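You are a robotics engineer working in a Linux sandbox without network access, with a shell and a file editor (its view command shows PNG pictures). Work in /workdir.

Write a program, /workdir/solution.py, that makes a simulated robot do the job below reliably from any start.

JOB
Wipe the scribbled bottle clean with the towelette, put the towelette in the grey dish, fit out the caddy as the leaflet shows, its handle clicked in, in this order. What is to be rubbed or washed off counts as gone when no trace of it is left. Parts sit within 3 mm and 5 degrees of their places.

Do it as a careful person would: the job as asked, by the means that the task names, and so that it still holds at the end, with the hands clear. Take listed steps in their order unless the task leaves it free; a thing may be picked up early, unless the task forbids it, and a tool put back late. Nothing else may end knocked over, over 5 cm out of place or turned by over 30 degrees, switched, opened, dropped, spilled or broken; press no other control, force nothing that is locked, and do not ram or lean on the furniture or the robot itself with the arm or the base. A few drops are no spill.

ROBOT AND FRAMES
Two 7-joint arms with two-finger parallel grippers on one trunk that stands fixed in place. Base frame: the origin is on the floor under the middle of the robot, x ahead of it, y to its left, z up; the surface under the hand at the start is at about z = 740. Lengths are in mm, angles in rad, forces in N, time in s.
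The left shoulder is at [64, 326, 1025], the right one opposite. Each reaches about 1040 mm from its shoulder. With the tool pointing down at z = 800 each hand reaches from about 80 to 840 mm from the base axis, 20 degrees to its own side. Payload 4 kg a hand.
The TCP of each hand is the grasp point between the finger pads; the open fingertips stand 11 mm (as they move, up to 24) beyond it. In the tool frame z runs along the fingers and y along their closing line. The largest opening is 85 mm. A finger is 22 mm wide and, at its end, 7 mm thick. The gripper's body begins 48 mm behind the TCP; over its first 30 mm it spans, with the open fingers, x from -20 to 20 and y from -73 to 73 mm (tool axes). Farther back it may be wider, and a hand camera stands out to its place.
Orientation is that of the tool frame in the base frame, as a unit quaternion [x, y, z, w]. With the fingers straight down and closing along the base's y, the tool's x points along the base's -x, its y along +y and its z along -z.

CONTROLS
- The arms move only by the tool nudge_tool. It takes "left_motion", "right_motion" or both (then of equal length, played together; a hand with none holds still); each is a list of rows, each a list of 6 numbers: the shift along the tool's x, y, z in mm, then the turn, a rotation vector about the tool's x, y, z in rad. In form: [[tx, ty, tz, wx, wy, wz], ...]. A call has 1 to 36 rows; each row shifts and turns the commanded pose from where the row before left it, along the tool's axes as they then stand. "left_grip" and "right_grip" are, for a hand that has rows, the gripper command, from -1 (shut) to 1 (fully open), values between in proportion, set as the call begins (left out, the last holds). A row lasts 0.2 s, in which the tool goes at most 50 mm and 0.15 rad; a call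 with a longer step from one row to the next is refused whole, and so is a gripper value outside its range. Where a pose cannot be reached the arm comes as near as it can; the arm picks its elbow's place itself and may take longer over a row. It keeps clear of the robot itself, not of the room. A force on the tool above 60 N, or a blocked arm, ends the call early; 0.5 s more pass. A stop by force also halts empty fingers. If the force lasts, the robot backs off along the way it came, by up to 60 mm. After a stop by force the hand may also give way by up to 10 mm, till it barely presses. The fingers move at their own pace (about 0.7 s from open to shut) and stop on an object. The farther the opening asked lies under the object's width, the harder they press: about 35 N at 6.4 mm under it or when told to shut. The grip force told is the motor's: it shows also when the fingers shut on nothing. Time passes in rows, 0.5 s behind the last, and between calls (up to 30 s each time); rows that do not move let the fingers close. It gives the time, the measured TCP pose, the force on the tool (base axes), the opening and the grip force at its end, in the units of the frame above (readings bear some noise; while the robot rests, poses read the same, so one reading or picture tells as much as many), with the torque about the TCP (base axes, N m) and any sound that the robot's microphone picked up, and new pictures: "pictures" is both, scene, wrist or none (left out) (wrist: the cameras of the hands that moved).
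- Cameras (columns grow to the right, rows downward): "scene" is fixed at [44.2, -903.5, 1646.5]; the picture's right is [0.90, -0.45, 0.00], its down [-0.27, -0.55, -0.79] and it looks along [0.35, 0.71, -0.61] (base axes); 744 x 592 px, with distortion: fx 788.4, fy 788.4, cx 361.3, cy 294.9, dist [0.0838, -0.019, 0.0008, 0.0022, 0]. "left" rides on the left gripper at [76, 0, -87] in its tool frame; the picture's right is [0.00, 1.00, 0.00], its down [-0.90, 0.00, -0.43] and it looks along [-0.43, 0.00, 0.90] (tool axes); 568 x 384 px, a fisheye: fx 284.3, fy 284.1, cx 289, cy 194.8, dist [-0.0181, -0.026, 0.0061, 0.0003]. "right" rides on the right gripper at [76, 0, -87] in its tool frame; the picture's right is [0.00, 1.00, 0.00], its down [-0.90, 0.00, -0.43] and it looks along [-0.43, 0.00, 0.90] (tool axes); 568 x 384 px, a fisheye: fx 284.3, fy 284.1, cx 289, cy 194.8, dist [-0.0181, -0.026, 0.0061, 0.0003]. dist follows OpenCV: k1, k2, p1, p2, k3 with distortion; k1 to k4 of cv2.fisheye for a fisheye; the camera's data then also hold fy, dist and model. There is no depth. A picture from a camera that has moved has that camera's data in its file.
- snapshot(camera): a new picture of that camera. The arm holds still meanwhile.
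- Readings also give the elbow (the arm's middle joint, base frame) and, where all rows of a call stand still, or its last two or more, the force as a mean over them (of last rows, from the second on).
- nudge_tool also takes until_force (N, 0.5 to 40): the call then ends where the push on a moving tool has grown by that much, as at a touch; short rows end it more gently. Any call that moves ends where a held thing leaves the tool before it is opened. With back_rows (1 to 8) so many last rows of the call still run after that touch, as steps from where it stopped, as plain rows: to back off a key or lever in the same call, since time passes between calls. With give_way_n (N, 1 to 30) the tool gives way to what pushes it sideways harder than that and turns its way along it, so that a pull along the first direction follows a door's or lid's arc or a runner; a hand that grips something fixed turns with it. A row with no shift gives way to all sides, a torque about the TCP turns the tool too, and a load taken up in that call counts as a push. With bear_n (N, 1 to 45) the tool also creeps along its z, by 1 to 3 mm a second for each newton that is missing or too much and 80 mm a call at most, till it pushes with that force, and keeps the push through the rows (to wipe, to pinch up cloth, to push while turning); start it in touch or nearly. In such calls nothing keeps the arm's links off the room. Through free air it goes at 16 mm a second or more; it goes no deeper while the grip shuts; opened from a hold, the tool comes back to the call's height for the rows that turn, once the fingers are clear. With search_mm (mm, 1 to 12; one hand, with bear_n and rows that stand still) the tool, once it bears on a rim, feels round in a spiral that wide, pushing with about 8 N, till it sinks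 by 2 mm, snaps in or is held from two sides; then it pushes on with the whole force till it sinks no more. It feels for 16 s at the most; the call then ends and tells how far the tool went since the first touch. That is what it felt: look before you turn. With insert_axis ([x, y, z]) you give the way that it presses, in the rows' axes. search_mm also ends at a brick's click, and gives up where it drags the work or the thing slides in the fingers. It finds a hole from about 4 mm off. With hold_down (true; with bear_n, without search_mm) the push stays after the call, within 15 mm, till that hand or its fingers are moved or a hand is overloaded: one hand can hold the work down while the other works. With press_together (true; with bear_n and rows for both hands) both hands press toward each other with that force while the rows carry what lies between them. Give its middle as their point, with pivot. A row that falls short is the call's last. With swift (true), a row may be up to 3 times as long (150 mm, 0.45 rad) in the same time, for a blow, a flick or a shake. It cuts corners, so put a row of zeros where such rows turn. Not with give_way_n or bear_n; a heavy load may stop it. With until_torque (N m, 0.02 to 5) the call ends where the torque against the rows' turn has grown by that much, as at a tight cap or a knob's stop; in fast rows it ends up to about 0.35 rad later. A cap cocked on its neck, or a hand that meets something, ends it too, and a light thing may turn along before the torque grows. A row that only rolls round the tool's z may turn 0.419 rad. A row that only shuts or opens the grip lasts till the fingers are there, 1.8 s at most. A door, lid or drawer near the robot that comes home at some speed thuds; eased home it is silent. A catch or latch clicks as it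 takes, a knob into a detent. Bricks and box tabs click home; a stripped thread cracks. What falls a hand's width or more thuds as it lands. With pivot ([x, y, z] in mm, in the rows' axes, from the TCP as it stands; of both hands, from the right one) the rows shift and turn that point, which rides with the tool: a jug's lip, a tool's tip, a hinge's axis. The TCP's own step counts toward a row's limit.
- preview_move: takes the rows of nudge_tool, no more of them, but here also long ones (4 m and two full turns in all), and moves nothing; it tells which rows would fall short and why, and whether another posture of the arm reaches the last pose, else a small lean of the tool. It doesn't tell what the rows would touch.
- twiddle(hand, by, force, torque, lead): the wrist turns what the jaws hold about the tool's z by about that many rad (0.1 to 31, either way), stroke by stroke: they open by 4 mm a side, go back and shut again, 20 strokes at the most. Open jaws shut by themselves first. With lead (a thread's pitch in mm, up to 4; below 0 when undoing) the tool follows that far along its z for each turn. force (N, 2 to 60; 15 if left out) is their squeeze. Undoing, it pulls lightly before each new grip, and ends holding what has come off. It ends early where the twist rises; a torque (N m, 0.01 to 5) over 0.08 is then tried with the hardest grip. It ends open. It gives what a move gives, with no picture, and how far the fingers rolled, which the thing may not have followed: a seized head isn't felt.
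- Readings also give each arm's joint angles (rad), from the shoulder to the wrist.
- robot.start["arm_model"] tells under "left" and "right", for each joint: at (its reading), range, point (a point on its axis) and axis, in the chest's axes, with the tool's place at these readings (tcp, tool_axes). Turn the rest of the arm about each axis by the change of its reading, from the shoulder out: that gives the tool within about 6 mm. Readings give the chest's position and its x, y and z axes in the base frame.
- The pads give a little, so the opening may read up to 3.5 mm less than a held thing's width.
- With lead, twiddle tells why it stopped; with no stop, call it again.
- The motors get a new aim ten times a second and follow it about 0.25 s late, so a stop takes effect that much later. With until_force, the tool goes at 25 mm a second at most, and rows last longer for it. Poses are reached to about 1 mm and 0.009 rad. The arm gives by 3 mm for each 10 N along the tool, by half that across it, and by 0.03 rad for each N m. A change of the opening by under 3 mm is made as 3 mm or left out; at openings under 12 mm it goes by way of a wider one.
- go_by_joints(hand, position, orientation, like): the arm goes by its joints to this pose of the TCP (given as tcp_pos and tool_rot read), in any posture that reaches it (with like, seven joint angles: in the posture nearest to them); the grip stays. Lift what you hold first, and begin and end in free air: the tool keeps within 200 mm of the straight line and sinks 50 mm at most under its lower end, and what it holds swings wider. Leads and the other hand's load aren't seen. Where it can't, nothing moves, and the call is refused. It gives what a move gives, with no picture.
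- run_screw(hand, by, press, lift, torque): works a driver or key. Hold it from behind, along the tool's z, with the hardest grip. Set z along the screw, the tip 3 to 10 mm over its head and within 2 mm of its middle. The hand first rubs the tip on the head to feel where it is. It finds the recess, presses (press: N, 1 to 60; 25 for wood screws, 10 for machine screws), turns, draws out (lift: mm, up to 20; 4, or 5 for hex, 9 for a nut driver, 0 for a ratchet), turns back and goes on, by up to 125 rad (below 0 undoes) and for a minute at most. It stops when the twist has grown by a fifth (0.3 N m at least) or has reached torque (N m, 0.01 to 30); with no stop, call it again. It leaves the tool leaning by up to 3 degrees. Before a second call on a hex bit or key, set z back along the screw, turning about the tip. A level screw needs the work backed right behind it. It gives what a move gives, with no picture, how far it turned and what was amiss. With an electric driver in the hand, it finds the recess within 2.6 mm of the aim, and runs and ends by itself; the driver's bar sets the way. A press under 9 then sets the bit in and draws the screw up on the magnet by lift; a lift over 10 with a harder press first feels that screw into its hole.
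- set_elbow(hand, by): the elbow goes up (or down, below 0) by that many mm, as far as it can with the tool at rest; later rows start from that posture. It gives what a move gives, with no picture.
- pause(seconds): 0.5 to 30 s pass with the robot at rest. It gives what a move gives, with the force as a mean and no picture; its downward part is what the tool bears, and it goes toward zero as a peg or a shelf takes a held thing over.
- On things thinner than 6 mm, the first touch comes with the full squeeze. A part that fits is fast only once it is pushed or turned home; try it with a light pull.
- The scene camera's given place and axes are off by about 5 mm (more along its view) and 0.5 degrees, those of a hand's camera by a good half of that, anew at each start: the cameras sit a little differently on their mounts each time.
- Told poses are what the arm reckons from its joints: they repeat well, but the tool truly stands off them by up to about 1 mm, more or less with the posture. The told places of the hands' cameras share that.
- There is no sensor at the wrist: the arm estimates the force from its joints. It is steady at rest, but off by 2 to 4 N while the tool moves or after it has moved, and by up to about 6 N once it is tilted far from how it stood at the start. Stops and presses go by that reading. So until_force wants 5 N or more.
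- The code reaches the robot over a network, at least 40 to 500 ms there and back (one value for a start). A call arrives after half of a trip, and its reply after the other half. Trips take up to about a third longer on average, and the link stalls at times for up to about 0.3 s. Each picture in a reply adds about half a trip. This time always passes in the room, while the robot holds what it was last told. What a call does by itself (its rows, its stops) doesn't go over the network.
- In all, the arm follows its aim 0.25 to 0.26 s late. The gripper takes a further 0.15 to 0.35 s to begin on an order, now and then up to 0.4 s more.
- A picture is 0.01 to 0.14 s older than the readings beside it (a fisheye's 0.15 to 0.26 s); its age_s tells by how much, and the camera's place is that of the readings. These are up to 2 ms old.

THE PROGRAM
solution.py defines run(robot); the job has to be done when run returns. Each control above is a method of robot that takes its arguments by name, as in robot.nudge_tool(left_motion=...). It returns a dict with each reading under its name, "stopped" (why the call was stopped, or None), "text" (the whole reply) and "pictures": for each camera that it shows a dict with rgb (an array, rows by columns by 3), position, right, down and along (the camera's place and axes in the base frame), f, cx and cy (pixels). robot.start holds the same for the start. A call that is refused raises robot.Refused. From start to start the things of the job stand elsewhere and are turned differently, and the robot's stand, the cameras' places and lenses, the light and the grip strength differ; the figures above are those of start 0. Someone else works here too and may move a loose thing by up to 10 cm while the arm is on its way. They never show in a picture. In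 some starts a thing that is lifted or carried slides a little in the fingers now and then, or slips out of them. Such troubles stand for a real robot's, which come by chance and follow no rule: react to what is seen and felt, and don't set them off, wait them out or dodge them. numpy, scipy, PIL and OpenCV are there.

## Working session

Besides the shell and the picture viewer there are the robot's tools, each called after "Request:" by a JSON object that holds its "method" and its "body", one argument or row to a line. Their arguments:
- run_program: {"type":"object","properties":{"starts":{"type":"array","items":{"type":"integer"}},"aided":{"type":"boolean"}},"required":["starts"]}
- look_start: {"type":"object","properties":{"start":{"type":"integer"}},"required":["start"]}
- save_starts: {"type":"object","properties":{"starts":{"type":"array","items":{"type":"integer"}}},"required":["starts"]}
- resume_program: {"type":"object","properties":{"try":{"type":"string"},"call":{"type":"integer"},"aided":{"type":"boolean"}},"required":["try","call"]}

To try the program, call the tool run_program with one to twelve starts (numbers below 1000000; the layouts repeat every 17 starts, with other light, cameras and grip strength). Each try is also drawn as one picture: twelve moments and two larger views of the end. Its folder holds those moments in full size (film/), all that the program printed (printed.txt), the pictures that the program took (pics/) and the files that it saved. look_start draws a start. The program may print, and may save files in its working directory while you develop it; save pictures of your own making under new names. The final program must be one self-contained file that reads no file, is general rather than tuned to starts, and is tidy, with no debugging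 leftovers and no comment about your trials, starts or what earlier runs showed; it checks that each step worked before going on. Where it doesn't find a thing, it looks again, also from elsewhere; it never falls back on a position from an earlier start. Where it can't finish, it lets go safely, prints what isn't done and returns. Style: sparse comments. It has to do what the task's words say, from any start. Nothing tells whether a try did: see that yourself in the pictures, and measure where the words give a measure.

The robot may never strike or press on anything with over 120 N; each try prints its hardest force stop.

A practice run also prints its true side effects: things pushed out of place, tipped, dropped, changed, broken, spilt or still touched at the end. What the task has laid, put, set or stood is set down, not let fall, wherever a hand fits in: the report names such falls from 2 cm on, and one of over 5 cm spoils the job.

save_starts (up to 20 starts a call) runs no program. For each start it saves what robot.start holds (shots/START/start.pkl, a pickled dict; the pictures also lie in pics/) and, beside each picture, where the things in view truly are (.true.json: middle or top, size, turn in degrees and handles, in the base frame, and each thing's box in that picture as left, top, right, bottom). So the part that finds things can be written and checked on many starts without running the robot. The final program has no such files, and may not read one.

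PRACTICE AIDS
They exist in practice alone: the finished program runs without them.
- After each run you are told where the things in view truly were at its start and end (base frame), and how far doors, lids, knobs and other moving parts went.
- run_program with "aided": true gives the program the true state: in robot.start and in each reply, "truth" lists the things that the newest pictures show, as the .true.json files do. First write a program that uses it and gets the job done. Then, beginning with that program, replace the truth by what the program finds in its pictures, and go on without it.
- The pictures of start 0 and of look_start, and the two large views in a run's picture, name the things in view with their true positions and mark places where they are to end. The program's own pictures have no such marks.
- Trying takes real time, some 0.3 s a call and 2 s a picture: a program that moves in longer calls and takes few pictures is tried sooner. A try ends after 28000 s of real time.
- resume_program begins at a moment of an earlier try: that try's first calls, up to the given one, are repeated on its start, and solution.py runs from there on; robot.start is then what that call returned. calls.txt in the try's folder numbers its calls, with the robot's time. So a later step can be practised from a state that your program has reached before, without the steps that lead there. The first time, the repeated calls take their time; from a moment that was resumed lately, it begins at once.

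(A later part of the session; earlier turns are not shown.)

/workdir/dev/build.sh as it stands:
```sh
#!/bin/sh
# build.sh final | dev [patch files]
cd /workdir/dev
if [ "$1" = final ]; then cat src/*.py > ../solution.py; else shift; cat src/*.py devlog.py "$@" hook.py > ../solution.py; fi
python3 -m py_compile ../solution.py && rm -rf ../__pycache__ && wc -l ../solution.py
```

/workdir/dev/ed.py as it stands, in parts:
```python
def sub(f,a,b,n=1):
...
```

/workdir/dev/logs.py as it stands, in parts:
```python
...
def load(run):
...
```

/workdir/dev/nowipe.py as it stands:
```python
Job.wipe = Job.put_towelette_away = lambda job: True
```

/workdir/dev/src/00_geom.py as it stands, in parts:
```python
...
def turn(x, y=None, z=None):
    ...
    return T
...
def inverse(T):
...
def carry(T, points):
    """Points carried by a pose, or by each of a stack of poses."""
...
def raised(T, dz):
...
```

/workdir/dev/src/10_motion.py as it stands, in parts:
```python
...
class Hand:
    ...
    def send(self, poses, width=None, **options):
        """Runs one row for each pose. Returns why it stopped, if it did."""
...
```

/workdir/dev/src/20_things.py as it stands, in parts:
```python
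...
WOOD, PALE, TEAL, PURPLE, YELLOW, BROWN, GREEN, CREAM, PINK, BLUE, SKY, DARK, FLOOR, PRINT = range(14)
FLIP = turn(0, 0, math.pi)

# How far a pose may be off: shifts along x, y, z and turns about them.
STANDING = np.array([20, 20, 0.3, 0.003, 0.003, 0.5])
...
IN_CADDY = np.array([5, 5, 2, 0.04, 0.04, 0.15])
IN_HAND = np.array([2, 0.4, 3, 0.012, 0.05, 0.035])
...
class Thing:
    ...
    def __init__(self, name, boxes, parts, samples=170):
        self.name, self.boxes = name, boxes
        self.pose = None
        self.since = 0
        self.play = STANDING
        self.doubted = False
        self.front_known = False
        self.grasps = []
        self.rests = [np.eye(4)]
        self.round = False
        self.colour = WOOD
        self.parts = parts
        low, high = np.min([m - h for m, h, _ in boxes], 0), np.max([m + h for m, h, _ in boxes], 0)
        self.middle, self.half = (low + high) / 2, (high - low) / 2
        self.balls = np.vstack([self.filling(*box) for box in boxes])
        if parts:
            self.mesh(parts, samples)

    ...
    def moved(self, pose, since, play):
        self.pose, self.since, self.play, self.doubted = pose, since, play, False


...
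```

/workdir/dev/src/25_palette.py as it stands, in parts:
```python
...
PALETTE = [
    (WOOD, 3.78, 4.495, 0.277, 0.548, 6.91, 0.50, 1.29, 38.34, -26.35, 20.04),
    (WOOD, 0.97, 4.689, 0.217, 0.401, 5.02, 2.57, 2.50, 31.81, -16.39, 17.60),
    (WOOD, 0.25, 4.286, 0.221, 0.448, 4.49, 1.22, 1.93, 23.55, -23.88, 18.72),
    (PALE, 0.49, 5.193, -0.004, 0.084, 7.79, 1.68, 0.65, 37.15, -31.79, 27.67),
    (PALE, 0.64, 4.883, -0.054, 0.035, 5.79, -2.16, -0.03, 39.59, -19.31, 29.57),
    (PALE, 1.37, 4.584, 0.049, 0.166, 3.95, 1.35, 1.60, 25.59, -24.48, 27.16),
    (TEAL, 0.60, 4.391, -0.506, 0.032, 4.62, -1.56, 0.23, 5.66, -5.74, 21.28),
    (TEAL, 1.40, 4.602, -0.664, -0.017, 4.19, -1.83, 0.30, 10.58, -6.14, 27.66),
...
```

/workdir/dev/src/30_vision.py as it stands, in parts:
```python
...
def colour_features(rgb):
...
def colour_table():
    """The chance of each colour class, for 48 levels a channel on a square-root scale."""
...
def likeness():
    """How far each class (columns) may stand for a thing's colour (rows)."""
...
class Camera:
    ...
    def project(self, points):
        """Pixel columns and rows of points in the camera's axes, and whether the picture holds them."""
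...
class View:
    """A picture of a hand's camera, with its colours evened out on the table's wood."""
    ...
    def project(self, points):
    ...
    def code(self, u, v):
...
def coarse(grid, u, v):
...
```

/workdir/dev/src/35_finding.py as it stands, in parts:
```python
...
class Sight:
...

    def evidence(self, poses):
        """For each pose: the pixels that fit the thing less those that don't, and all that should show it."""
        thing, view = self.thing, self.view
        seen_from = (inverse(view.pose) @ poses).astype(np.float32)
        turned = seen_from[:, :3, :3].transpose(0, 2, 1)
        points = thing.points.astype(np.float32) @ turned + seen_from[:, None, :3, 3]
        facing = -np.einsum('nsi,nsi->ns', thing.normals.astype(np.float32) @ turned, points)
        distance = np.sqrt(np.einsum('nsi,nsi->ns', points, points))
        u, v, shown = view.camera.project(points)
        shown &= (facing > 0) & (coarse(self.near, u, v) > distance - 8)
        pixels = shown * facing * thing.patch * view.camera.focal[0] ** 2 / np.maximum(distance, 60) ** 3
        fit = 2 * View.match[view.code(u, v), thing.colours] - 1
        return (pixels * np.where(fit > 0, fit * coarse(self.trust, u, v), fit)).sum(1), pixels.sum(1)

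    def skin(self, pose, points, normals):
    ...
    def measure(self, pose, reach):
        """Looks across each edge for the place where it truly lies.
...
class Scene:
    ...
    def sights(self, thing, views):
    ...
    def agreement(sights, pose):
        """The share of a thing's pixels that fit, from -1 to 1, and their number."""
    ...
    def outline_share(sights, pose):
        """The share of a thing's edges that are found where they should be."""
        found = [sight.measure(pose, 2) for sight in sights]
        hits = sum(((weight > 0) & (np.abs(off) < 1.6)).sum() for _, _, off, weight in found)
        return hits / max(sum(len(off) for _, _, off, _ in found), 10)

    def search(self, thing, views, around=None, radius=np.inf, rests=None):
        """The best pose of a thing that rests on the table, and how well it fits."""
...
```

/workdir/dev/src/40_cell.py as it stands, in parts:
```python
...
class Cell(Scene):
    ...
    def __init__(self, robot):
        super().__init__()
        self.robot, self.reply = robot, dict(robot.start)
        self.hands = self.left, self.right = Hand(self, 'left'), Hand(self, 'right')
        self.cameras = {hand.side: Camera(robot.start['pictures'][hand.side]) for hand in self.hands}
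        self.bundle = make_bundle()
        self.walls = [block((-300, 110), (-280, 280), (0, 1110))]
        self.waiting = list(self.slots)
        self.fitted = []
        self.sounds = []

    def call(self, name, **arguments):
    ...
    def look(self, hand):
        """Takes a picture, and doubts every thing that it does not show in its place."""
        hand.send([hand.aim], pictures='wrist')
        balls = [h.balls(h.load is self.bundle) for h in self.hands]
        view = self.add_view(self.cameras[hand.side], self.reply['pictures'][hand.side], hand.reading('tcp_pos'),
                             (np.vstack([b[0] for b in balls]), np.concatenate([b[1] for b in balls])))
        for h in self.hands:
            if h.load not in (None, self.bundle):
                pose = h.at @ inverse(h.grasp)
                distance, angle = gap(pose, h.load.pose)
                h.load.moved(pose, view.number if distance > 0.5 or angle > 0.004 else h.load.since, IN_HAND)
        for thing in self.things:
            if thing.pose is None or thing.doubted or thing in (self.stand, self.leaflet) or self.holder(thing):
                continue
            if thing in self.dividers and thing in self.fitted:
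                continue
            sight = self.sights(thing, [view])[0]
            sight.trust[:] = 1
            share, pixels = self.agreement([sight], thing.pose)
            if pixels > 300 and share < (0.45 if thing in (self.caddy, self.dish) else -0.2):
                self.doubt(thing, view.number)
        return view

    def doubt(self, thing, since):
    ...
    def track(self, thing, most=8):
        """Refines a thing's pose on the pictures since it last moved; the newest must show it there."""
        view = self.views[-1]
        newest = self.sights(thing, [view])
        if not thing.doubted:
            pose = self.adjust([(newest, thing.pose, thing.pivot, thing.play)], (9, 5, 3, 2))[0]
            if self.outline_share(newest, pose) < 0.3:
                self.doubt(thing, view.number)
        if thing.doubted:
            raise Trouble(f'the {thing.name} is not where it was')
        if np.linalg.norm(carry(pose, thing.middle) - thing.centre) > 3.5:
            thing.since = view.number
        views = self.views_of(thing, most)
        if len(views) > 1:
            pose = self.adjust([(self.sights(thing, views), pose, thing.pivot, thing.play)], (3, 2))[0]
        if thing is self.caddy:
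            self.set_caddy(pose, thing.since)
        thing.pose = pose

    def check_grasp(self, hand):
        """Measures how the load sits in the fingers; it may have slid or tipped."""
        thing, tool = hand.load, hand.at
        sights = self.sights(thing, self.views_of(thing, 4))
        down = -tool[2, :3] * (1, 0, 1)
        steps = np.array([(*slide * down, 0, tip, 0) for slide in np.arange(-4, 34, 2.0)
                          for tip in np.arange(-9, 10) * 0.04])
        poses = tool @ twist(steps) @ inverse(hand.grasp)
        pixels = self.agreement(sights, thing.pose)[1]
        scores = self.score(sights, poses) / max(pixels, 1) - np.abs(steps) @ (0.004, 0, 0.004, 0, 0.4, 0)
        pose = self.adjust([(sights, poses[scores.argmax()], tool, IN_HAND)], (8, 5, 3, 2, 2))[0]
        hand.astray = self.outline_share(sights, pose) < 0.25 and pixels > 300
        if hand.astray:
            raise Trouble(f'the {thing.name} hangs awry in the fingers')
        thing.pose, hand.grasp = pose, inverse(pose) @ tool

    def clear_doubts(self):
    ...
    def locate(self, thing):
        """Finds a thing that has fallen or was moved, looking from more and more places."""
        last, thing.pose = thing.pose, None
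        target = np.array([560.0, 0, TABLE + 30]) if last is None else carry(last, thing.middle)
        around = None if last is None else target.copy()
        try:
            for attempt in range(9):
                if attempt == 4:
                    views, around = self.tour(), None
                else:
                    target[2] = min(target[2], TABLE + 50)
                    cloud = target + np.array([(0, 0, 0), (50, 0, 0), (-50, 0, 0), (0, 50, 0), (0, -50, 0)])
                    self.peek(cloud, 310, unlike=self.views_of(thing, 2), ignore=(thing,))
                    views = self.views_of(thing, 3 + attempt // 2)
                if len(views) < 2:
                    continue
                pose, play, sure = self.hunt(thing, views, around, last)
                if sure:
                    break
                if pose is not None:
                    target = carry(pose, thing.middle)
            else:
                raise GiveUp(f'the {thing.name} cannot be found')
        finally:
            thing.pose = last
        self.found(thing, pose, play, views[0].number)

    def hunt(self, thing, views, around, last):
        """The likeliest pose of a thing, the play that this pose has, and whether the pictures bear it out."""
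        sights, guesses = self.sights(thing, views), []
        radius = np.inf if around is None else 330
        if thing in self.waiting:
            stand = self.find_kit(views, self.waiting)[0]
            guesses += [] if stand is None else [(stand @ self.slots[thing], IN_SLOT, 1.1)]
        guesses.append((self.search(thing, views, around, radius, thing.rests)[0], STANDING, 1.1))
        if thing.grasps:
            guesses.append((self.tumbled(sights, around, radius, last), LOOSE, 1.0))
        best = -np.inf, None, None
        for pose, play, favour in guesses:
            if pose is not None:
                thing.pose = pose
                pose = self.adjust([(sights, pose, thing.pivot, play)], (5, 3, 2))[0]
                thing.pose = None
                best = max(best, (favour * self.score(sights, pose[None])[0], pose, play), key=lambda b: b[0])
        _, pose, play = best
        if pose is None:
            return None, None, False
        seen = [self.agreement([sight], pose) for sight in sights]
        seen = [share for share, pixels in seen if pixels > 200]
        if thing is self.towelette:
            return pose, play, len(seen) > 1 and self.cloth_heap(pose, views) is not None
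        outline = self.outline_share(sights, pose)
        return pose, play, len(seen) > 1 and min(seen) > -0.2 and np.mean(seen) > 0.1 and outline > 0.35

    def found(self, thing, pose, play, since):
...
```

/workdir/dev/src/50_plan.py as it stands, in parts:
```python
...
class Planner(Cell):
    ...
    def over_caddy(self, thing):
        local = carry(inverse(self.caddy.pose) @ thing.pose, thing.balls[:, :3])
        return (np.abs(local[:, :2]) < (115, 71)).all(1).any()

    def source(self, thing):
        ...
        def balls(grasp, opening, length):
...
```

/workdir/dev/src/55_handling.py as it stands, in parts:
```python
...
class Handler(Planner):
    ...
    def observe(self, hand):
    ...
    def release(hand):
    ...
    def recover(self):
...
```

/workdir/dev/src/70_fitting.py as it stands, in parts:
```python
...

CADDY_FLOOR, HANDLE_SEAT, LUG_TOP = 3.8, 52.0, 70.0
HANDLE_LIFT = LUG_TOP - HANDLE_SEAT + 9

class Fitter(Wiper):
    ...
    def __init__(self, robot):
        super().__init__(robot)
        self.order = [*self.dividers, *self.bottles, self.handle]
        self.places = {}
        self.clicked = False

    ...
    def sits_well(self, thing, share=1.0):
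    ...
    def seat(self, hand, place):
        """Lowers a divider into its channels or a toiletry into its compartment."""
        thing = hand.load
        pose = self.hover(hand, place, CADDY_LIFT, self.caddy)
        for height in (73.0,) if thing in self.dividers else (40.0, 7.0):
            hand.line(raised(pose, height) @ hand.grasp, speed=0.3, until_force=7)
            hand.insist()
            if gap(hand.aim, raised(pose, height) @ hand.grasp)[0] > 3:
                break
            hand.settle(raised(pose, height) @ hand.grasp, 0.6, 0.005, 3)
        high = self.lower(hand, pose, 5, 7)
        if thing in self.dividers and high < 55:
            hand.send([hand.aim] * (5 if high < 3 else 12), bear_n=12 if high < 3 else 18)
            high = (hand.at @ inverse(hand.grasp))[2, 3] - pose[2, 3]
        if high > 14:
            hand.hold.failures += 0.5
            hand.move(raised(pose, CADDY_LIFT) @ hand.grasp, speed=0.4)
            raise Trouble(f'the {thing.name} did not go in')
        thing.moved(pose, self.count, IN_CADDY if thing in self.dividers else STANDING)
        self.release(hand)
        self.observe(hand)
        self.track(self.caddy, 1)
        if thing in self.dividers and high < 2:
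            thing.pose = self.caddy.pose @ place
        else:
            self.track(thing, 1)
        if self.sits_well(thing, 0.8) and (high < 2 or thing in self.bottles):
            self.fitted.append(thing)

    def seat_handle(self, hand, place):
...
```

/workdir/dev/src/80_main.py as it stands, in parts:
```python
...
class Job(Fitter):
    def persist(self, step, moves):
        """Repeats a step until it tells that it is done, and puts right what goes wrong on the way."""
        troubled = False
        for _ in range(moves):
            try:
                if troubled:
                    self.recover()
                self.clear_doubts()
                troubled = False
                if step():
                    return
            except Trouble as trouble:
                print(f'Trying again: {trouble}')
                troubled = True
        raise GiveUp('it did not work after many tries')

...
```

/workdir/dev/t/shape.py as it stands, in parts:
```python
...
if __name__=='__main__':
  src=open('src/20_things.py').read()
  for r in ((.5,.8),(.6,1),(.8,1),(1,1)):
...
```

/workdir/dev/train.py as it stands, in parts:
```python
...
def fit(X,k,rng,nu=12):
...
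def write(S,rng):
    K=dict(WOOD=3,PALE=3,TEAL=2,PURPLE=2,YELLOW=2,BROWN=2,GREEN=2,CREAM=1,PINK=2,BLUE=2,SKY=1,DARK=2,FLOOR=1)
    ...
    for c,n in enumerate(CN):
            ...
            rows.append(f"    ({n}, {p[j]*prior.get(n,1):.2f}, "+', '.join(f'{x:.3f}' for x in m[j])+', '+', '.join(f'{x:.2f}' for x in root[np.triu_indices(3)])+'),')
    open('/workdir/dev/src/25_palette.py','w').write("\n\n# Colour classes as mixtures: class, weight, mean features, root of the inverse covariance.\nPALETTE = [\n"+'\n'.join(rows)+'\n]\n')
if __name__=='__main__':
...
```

```bash
cd /workdir/dev; cat > t/tint2.py <<'E'
import sys; sys.path.insert(0,'/workdir/dev')
from train import *
X,Y=pickle.load(open('/tmp/tint.pkl','rb')); rng=np.random.default_rng(0)
X=X[X[:,1]>-0.33]
t=colour_table(); M=t@likeness().T
def codes(F):
    s=F[:,0]*3; g=(s-F[:,1]+F[:,2])/3; rgb=np.maximum(np.exp(np.c_[g+F[:,1],g,g-F[:,2]])-6,0)
    l=np.minimum(np.sqrt(rgb/300)*48,47).astype(int); return (l[:,0]*48+l[:,1])*48+l[:,2]
print('before',M[codes(X),PALE].mean(),M[codes(Y),TEAL].mean())
Z=X[M[codes(X),PALE]<0.85]; print(len(X),len(Z))
p,m,C=fit(Z,1,rng); root=np.linalg.cholesky(np.linalg.inv(C[0])[::-1,::-1])[::-1,::-1]
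row=(PALE,0.6,*m[0].round(3),*root[np.triu_indices(3)].round(2)); print([float(x) for x in row])
S=pickle.load(open('/tmp/S.pkl','rb'))
print([round(float(M[codes(colour_features(np.vstack(S[c]))),c].mean()),2) for c in range(13)])
PALETTE.append(row); import lab; lab.PALETTE.append(row) if lab.PALETTE is not PALETTE else None
t=colour_table(); M=t@likeness().T
print('after',M[codes(X),PALE].mean(),M[codes(Y),TEAL].mean(),M[codes(Y),PALE].mean())
print([round(float(M[codes(colour_features(np.vstack(S[c]))),c].mean()),2) for c in range(13)])
E
python3 t/tint2.py; cat ../runs/012_start0/out.txt | cut -c1-220 | head -80
```

```text
before 0.5370746 0.9760159
22257 13453
[1.0, 0.6, 4.547, -0.151, 0.068, 3.9, -2.22, 1.53, 22.55, -7.55, 30.02]
[0.94, 0.91, 0.97, 0.95, 0.97, 0.73, 0.97, 0.84, 0.95, 0.95, 0.92, 0.86, 0.71]
after 0.8769362 0.96168077 0.026276907
[0.94, 0.92, 0.96, 0.95, 0.97, 0.73, 0.97, 0.85, 0.95, 0.95, 0.92, 0.82, 0.71]
[1 0s] survey 
= -> 
    leaflet [821.9 110.7 872.5] yaw -87.9 tilt 0.0
    caddy [551.6 113.  775.1] yaw -87.3 tilt 0.1 ERR [-0.4  0.   0.1] -0.3 t0
    dish [362.6 388.8 750.9] yaw -89.8 tilt 0.1 ERR [-0.4 -1.2 -0.1] 0.2 t0
    stand [581.6 406.8 752. ] yaw -81.0 tilt 0.0 ERR [ 0.6 -3.2 -0. ] 1.0 t0
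    towelette [351.8 123.2 743. ] yaw 84.3 tilt 0.0 ERR [-1.2  4.2 -2. ] 84.3 tNone
    handle [639.7 419.2 815.3] yaw -81.6 tilt 0.0 ERR [-0.3  0.2  0.3] 0.4 t0
    long divider [600.5 413.4 783.1] yaw -81.5 tilt 0.8 ERR [0.5 0.4 0.1] 0.5 t0
    first short divider [560.7 407.2 783.2] yaw -81.4 tilt 0.3 ERR [-0.3  0.2  0.2] 0.6 t0
    second short divider [520.9 400.1 783.1] yaw -81.6 tilt 0.0 ERR [-0.1 -1.9  0.1] 0.4 t0
    conditioner bottle [675.9 154.  805.9] yaw 63.5 tilt 0.1 ERR [-0.1  0.  -0.1] -2.5 t0
    hair oil [ 582.8 -137.4  803.7] yaw 59.8 tilt 0.1 ERR [-0.2  0.6 -0.3] 0.8 t0
    bath foam [ 360.4 -162.1  802.9] yaw 156.3 tilt 0.0 ERR [-0.6 -0.1 -0.1] 0.3 t0
    hand cream [ 514.6 -319.5  800.1] yaw 124.4 tilt 0.1 ERR [-0.4 -0.5  0.1] 0.4 t0
    deodorant [ 332.7 -277.2  795.9] yaw 81.2 tilt 0.1 ERR [-0.3 -0.2 -0.1] 2.2 t0
    talc [359.5   4.5 797.3] yaw 56.9 tilt 0.0 ERR [-0.5 -0.5  0.3] 46.9 t0
[20 57s] plan long divider (([552. 113. 744.] 0.00) ([552. 113. 744.] 0.00)) 82.00 seat -> (goal left <seat c0.0 w39 at [ 0.  0. 83.] z[ 0.  0. -1.]> [552. 113. 744.] None)
[20 57s] take left long divider <seat c0.0 w39 at [ 0.  0. 83.] z[ 0.  0. -1.]>
    [22 65s] doubt long divider 8 -> 
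  [22 65s] track long divider 4 RAISED the long divider is not where it was
Trying again: the long divider is not where it was
[22 65s] recover 
[23 66s] locate long divider
  [25 70s] hunt long divider (view8 view9) arr [601. 414. 745.] -> [600. 413. 745.] False
  [27 76s] hunt long divider (view8 view9 view10) arr [601. 414. 745.] -> [600. 413. 745.] True
= -> [600.3 412.8 782.9] yaw -81.5 tilt 0.1 ERR [ 0.3 -0.2 -0.1] 0.5 t0
[27 76s] plan long divider (([552. 113. 744.] 0.00) ([552. 113. 744.] 0.00)) 82.00 seat -> (goal left <seat c0.1 w39 at [ 0. -3. 83.] z[-0.   0.1 -1. ]> [552. 113. 744.] None)
[27 76s] take left long divider <seat c0.1 w39 at [ 0. -3. 83.] z[-0.   0.1 -1. ]>
  [29 81s] track long divider 4 -> [600.3 412.6 782.9] yaw -81.5 tilt 0.2 ERR [ 0.3 -0.4 -0.1] 0.5 t0
  [33 87s] close_on left <seat c0.1 w39 at [ 0. -3. 83.] z[-0.   0.1 -1. ]> -> 38.0 34.9 [ 0.7 -1.2 -0.1]
[35 90s] seat left [0. 0. 4.]
  [37 94s] track caddy 1 -> [551.7 112.7 774.7] yaw -87.3 tilt 0.1 ERR [-0.3 -0.3 -0.3] -0.3 t0
  [37 94s] check_grasp left -> [551.  111.9 859.2] yaw -87.1 tilt 0.3 ERR [ 0.  -0.1 -0.8] -0.1 t0 slid [-1.   0.1  4. ] [-0.3 -0.5 -0.3]
  [42 99s] lower left [552. 113. 744.] 5 7 -> -0.63
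  [47 109s] track caddy 1 -> [553.9 111.8 774.3] yaw -87.4 tilt 0.1 ERR [-0.1 -0.2 -0.7] -0.4 t0
[47 109s] plan first short divider (([556.  74. 743.] 0.00) ([556.  74. 743.] 0.00)) 82.00 seat -> (goal left <seat c0.0 w39 at [ 0.  0. 83.] z[ 0.  0. -1.]> [556.  74. 743.] None)
[47 109s] take left first short divider <seat c0.0 w39 at [ 0.  0. 83.] z[ 0.  0. -1.]>
  [49 112s] track first short divider 4 -> [560.5 406.9 782.5] yaw -81.6 tilt 0.2 ERR [-0.5 -0.1 -0.5] 0.4 t0
  [51 117s] close_on left <seat c0.0 w39 at [ 0.  0. 83.] z[ 0.  0. -1.]> -> 38.3 34.2 [ 0.7  0.4 -0.2]
[53 120s] seat left [38.  0.  4.]
  [55 126s] track caddy 1 -> [554.4 111.7 774.3] yaw -87.4 tilt 0.1 ERR [ 0.4 -0.3 -0.7] -0.4 t0
  [55 126s] check_grasp left -> [555.5  73.9 862. ] yaw 3.0 tilt 0.6 ERR [ 0.5 -0.1 -1. ] -0.0 t0 slid [0.2 0.1 0.5] [-0.1 -0.5 -0.2]
  [60 130s] lower left [556.  74. 743.] 5 7 -> -0.34
  [65 140s] doubt first short divider 16 -> 
Trying again: the first short divider is not where it was
[65 140s] recover 
[66 141s] locate first short divider
  [69 151s] hunt first short divider (view16 view17) arr [556.  74. 743.] -> [414. 122. 742.] False
  [72 158s] hunt first short divider (view16 view17 view18) arr [556.  74. 743.] -> [ 540. -130.  932.] False
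  [74 162s] hunt first short divider (view16 view17 view18 view19) arr [556.  74. 743.] -> [330. 114. 742.] False
  [76 166s] hunt first short divider (view17 view18 view19 view20) arr [556.  74. 743.] -> [414. 122. 742.] False
  [88 200s] hunt first short divider (view21 view22 view23 view24 view25) None [556.  74. 743.] -> [743.  81. 880.] False
  [90 205s] hunt first short divider (view22 view23 view24 view25 view26) None [556.  74. 743.] -> [775. -16. 821.] False
  [92 208s] hunt first short divider list None [556.  74. 743.] -> [830.   6. 870.] False
  [95 216s] hunt first short divider list None [556.  74. 743.] -> [788. 113. 903.] False
  [97 222s] hunt first short divider list None [556.  74. 743.] -> [773. -18. 830.] False
Not done: fitting out the caddy (the first short divider cannot be found).
[97 222s] let_go 
  [97 222s] recover 
```

```bash
cd /workdir/dev; cat ed.py; cat > /tmp/e.py <<'E'
from ed import sub
sub('25_palette.py',"    (TEAL, 0.60,","    (PALE, 0.60, 4.547, -0.151, 0.068, 3.90, -2.22, 1.53, 22.55, -7.55, 30.02),\n    (TEAL, 0.60,")
sub('35_finding.py','''    def evidence(self, poses):
        """For each pose: the pixels that fit the thing less those that don't, and all that should show it."""
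        thing, view = self.thing, self.view
''','''    def samples(self, poses):
        """For each pose: where the thing's sample points fall in the picture, and how many pixels each stands for."""
        thing, view = self.thing, self.view
''')
sub('35_finding.py','''        pixels = shown * facing * thing.patch * view.camera.focal[0] ** 2 / np.maximum(distance, 60) ** 3
        fit = 2 * View.match[view.code(u, v), thing.colours] - 1
        return (pixels * np.where(fit > 0, fit * coarse(self.trust, u, v), fit)).sum(1), pixels.sum(1)
''','''        return u, v, shown * facing * thing.patch * view.camera.focal[0] ** 2 / np.maximum(distance, 60) ** 3

    def evidence(self, poses):
        """For each pose: the pixels that fit the thing less those that don't, and all that should show it."""
        u, v, pixels = self.samples(poses)
        fit = 2 * View.match[self.view.code(u, v), self.thing.colours] - 1
        return (pixels * np.where(fit > 0, fit * coarse(self.trust, u, v), fit)).sum(1), pixels.sum(1)

    def bareness(self, pose):
        """The share of the thing's place in the picture that shows the table's wood instead."""
        u, v, pixels = self.samples(pose[None])
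        pixels = pixels * (self.thing.colours != BROWN)
        return (pixels * View.table[self.view.code(u, v), WOOD]).sum() / max(pixels.sum(), 450)
''')
sub('35_finding.py','''        """The share of a thing's edges that are found where they should be."""
        found = [sight.measure(pose, 2) for sight in sights]
        hits = sum(((weight > 0) & (np.abs(off) < 1.6)).sum() for _, _, off, weight in found)
        return hits / max(sum(len(off) for _, _, off, _ in found), 10)
''','''        """The share of a thing's plain edges that are found where they should be, or None if there are too few.

        It is less where the edges that face one way are missing.
        """
        hits, facing = [], []
        for sight in sights:
            points, ways, off, weight = sight.measure(pose, 2)
            hit = (weight > 0) & (np.abs(off) < 1.6)
            plain = hit | (coarse(sight.trust, *sight.view.project(points)[:2]) > 0.2)
            hits.append(hit[plain])
            facing.append(np.abs(ways[plain] @ pose[:3, :3]).argmax(1))
        hits, facing = np.concatenate(hits), np.concatenate(facing)
        if len(hits) < 10:
            return None
        return min([hits.mean()] + [2 * hits[facing == k].mean() for k in range(3) if (facing == k).sum() > 14])

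    def borne_out(self, sights, pose, least=0.3):
        """Whether the pictures show the thing in this pose, as far as they can tell."""
        outline = self.outline_share(sights, pose)
        if outline is not None:
            return outline >= least
        return max(sight.bareness(pose) for sight in sights) < 0.4
''')
sub('40_cell.py','''            sight = self.sights(thing, [view])[0]
            sight.trust[:] = 1
            share, pixels = self.agreement([sight], thing.pose)
            if pixels > 300 and share < (0.45 if thing in (self.caddy, self.dish) else -0.2):
                self.doubt(thing, view.number)
''','''            bare = self.sights(thing, [view])[0].bareness(thing.pose)
            if bare > (0.25 if thing in (self.caddy, self.dish) else 0.5) + 0.25 * thing.vouched:
                self.doubt(thing, view.number)
''')
sub('40_cell.py','''            if self.outline_share(newest, pose) < 0.3:
                self.doubt(thing, view.number)
''','''            if not self.borne_out(newest, pose):
                if thing.vouched:
                    thing.vouched = False
                    return
                self.doubt(thing, view.number)
''')
sub('40_cell.py','''        hand.astray = self.outline_share(sights, pose) < 0.25 and pixels > 300
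''','''        hand.astray = pixels > 300 and not self.borne_out(sights, pose, 0.25)
''')
sub('40_cell.py','''        self.found(thing, pose, play, views[0].number)
''','''        self.found(thing, pose, play, views[0].number)
        thing.vouched = last is not None and np.linalg.norm(thing.centre - carry(last, thing.middle)) < 4
''')
sub('40_cell.py','''        guesses.append((self.search(thing, views, around, radius, thing.rests)[0], STANDING, 1.1))
        if thing.grasps:
''','''        elif last is not None and thing.play is not IN_HAND:
            guesses.append((last, thing.play, 1.15))
        if thing in self.places and self.caddy.pose is not None:
            guesses += [(self.caddy.pose @ place, IN_CADDY, 1.15) for place in self.places[thing][:2]]
        pose = self.search(thing, views, around, radius, thing.rests)[0]
        if pose is not None and thing in self.bottles and self.within_caddy(carry(pose, thing.middle)):
            pose = raised(pose, CADDY_FLOOR)
        guesses.append((pose, STANDING, 1.1))
        if thing.grasps:
''')
sub('40_cell.py','''        outline = self.outline_share(sights, pose)
        return pose, play, len(seen) > 1 and min(seen) > -0.2 and np.mean(seen) > 0.1 and outline > 0.35
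''','''        fits = len(seen) > 1 and min(seen) > -0.2 and np.mean(seen) > 0.1
        return pose, play, fits and (self.outline_share(sights, pose) or 0) > 0.35

    def within_caddy(self, points):
        return (np.abs(carry(inverse(self.caddy.pose), points)[..., :2]) < (115, 71)).all(-1)
''')
sub('40_cell.py','''        self.fitted = []
''','''        self.fitted = []
        self.places = {}
''')
sub('70_fitting.py','''        self.places = {}
''','')
sub('70_fitting.py','''CADDY_FLOOR, HANDLE_SEAT, LUG_TOP = 3.8, 52.0, 70.0
''','')
sub('20_things.py','''FLIP = turn(0, 0, math.pi)
''','''FLIP = turn(0, 0, math.pi)
CADDY_FLOOR, HANDLE_SEAT, LUG_TOP = 3.8, 52.0, 70.0
''')
sub('20_things.py','''        self.doubted = False
        self.front_known''','''        self.doubted = False
        self.vouched = False
        self.front_known''')
sub('20_things.py','''        self.pose, self.since, self.play, self.doubted = pose, since, play, False
''','''        self.pose, self.since, self.play = pose, since, play
        self.doubted = self.vouched = False
''')
sub('50_plan.py','''        local = carry(inverse(self.caddy.pose) @ thing.pose, thing.balls[:, :3])
        return (np.abs(local[:, :2]) < (115, 71)).all(1).any()
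''','''        return self.within_caddy(carry(thing.pose, thing.balls[:, :3])).any()
''')
sub('70_fitting.py','''        if thing in self.dividers and high < 55:
            hand.send([hand.aim] * (5 if high < 3 else 12), bear_n=12 if high < 3 else 18)
''','''        if thing in self.dividers and 1.2 < high < 55:
            hand.send([hand.aim] * (5 if high < 4 else 12), bear_n=12 if high < 4 else 18)
''')
sub('70_fitting.py','''        self.release(hand)
        self.observe(hand)
        self.track(self.caddy, 1)
        if thing in self.dividers and high < 2:
            thing.pose = self.caddy.pose @ place
        else:
            self.track(thing, 1)
        if self.sits_well(thing, 0.8) and (high < 2 or thing in self.bottles):
            self.fitted.append(thing)
''','''        self.release(hand)
        if thing in self.dividers and high < 1.8:
            self.fitted.append(thing)
        self.observe(hand)
        self.track(self.caddy, 1)
        if thing in self.bottles:
            self.track(thing, 1)
            if self.sits_well(thing, 0.8):
                self.fitted.append(thing)
''')
sub('80_main.py','''        troubled = False
        for _ in range(moves):
            try:
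                if troubled:
                    self.recover()
                self.clear_doubts()
                troubled = False
                if step():
                    return
            except Trouble as trouble:
                print(f'Trying again: {trouble}')
                troubled = True
        raise''','''        troubles = 0
        for _ in range(moves):
            try:
                if troubles:
                    self.recover()
                self.clear_doubts()
                if step():
                    return
                troubles = 0
            except Trouble as trouble:
                print(f'Trying again: {trouble}')
                troubles += 1
                if troubles > 9:
                    break
        raise''')
E
python3 /tmp/e.py; ./build.sh dev nowipe.py; cat ../runs/012_start1/out.txt | cut -c1-200 | sed -n 16,60p
```

```text
def sub(f,a,b,n=1):
    f='/workdir/dev/src/'+f; s=open(f).read(); assert s.count(a)>=1 and (n==0 or s.count(a)==n),(f,a,s.count(a)); open(f,'w').write(s.replace(a,b))
2701 ../solution.py
    deodorant [ 597.5 -411.1  796. ] yaw 98.2 tilt 0.1 ERR [-0.5  0.9 -0. ] -0.8 t0
    talc [ 568.4 -288.3  797.3] yaw 144.4 tilt 0.1 ERR [ 0.4 -0.3  0.3] -58.6 t0
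[20 62s] plan long divider (([632. -86. 744.] 0.00) ([632. -86. 744.] 0.00)) 82.00 seat -> (goal left <seat c0.1 w39 at [ 0. -3. 83.] z[-0.   0.1 -1. ]> [632. -86. 744.] None)
[20 62s] take left long divider <seat c0.1 w39 at [ 0. -3. 83.] z[-0.   0.1 -1. ]>
  [22 71s] doubt dish 8 -> 
Trying again: the dish is not where it was
[22 71s] recover 
[23 73s] locate dish
  [25 76s] hunt dish (view8 view9) arr [464. 240. 740.] -> [463. 240. 740.] True
= -> [463.2 239.7 751.2] yaw -89.9 tilt 0.0 ERR [ 0.2 -0.3  0.2] 0.1 t0
[25 76s] plan long divider (([632. -86. 744.] 0.00) ([632. -86. 744.] 0.00)) 82.00 seat -> (goal left <seat c0.3 w39 at [ 0. -7. 82.] z[-0.   0.3 -1. ]> [632. -86. 744.] None)
[25 76s] take left long divider <seat c0.3 w39 at [ 0. -7. 82.] z[-0.   0.3 -1. ]>
  [27 80s] doubt dish 10 -> 
Trying again: the dish is not where it was
[27 80s] recover 
[28 82s] locate dish
  [30 85s] hunt dish (view10 view11) arr [463. 240. 740.] -> [463. 239. 740.] True
= -> [463.2 239.5 751.3] yaw -89.9 tilt 0.1 ERR [ 0.2 -0.5  0.3] 0.1 t0
[30 85s] plan long divider (([632. -86. 744.] 0.00) ([632. -86. 744.] 0.00)) 82.00 seat -> (goal left <seat c0.1 w39 at [ 0. -3. 83.] z[-0.   0.1 -1. ]> [632. -86. 744.] None)
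[30 85s] take left long divider <seat c0.1 w39 at [ 0. -3. 83.] z[-0.   0.1 -1. ]>
  [32 89s] doubt dish 12 -> 
Trying again: the dish is not where it was
[32 89s] recover 
[33 91s] locate dish
  [35 95s] hunt dish (view12 view13) arr [463. 239. 740.] -> [463. 240. 740.] True
= -> [463.2 239.6 751.2] yaw -89.9 tilt 0.0 ERR [ 0.2 -0.4  0.2] 0.1 t0
[35 95s] plan long divider (([632. -86. 744.] 0.00) ([632. -86. 744.] 0.00)) 82.00 seat -> (goal left <seat c0.3 w39 at [ 0. -7. 82.] z[-0.   0.3 -1. ]> [632. -86. 744.] None)
[35 95s] take left long divider <seat c0.3 w39 at [ 0. -7. 82.] z[-0.   0.3 -1. ]>
  [37 98s] doubt dish 14 -> 
Trying again: the dish is not where it was
[37 98s] recover 
[38 100s] locate dish
  [40 104s] hunt dish (view14 view15) arr [463. 240. 740.] -> [463. 240. 740.] True
= -> [463.3 239.7 751.1] yaw 90.2 tilt 0.0 ERR [ 0.3 -0.3  0.1] 0.2 t0
[40 104s] plan long divider (([632. -86. 744.] 0.00) ([632. -86. 744.] 0.00)) 82.00 seat -> (goal left <seat c0.5 w39 at [  0. -10.  80.] z[-0.   0.4 -0.9]> [632. -86. 744.] None)
[40 104s] take left long divider <seat c0.5 w39 at [  0. -10.  80.] z[-0.   0.4 -0.9]>
  [42 108s] doubt dish 16 -> 
Trying again: the dish is not where it was
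[42 108s] recover 
[43 110s] locate dish
  [45 113s] hunt dish (view16 view17) arr [463. 240. 740.] -> [463. 240. 740.] False
  [47 118s] hunt dish (view16 view17 view18) arr [463. 240. 740.] -> [463. 240. 740.] False
  [49 122s] hunt dish (view16 view17 view18 view19) arr [463. 240. 740.] -> [463. 240. 740.] True
= -> [463.3 239.9 751.1] yaw 90.0 tilt 0.2 ERR [ 0.3 -0.1  0.1] -0.0 t0
[49 122s] plan long divider (([632. -86. 744.] 0.00) ([632. -86. 744.] 0.00)) 82.00 seat -> (goal left <seat c0.1 w39 at [ 0. -3. 83.] z[-0.   0.1 -1. ]> [632. -86. 744.] None)Traceback (most recent call last):
  File "/tmp/e.py", line 1, in <module>
    from ed import sub
ModuleNotFoundError: No module named 'ed'
```

```bash
cd /workdir/dev; python3 - < /tmp/e.py && ./build.sh dev nowipe.py; grep -c vouched src/*.py | head -20
```

```text
2745 ../solution.py
src/00_geom.py:0
src/10_motion.py:0
src/20_things.py:2
src/22_grasps.py:0
src/25_palette.py:0
src/30_vision.py:0
src/35_finding.py:0
src/40_cell.py:4
src/50_plan.py:0
src/55_handling.py:0
src/60_wiping.py:0
src/70_fitting.py:0
src/80_main.py:0
```

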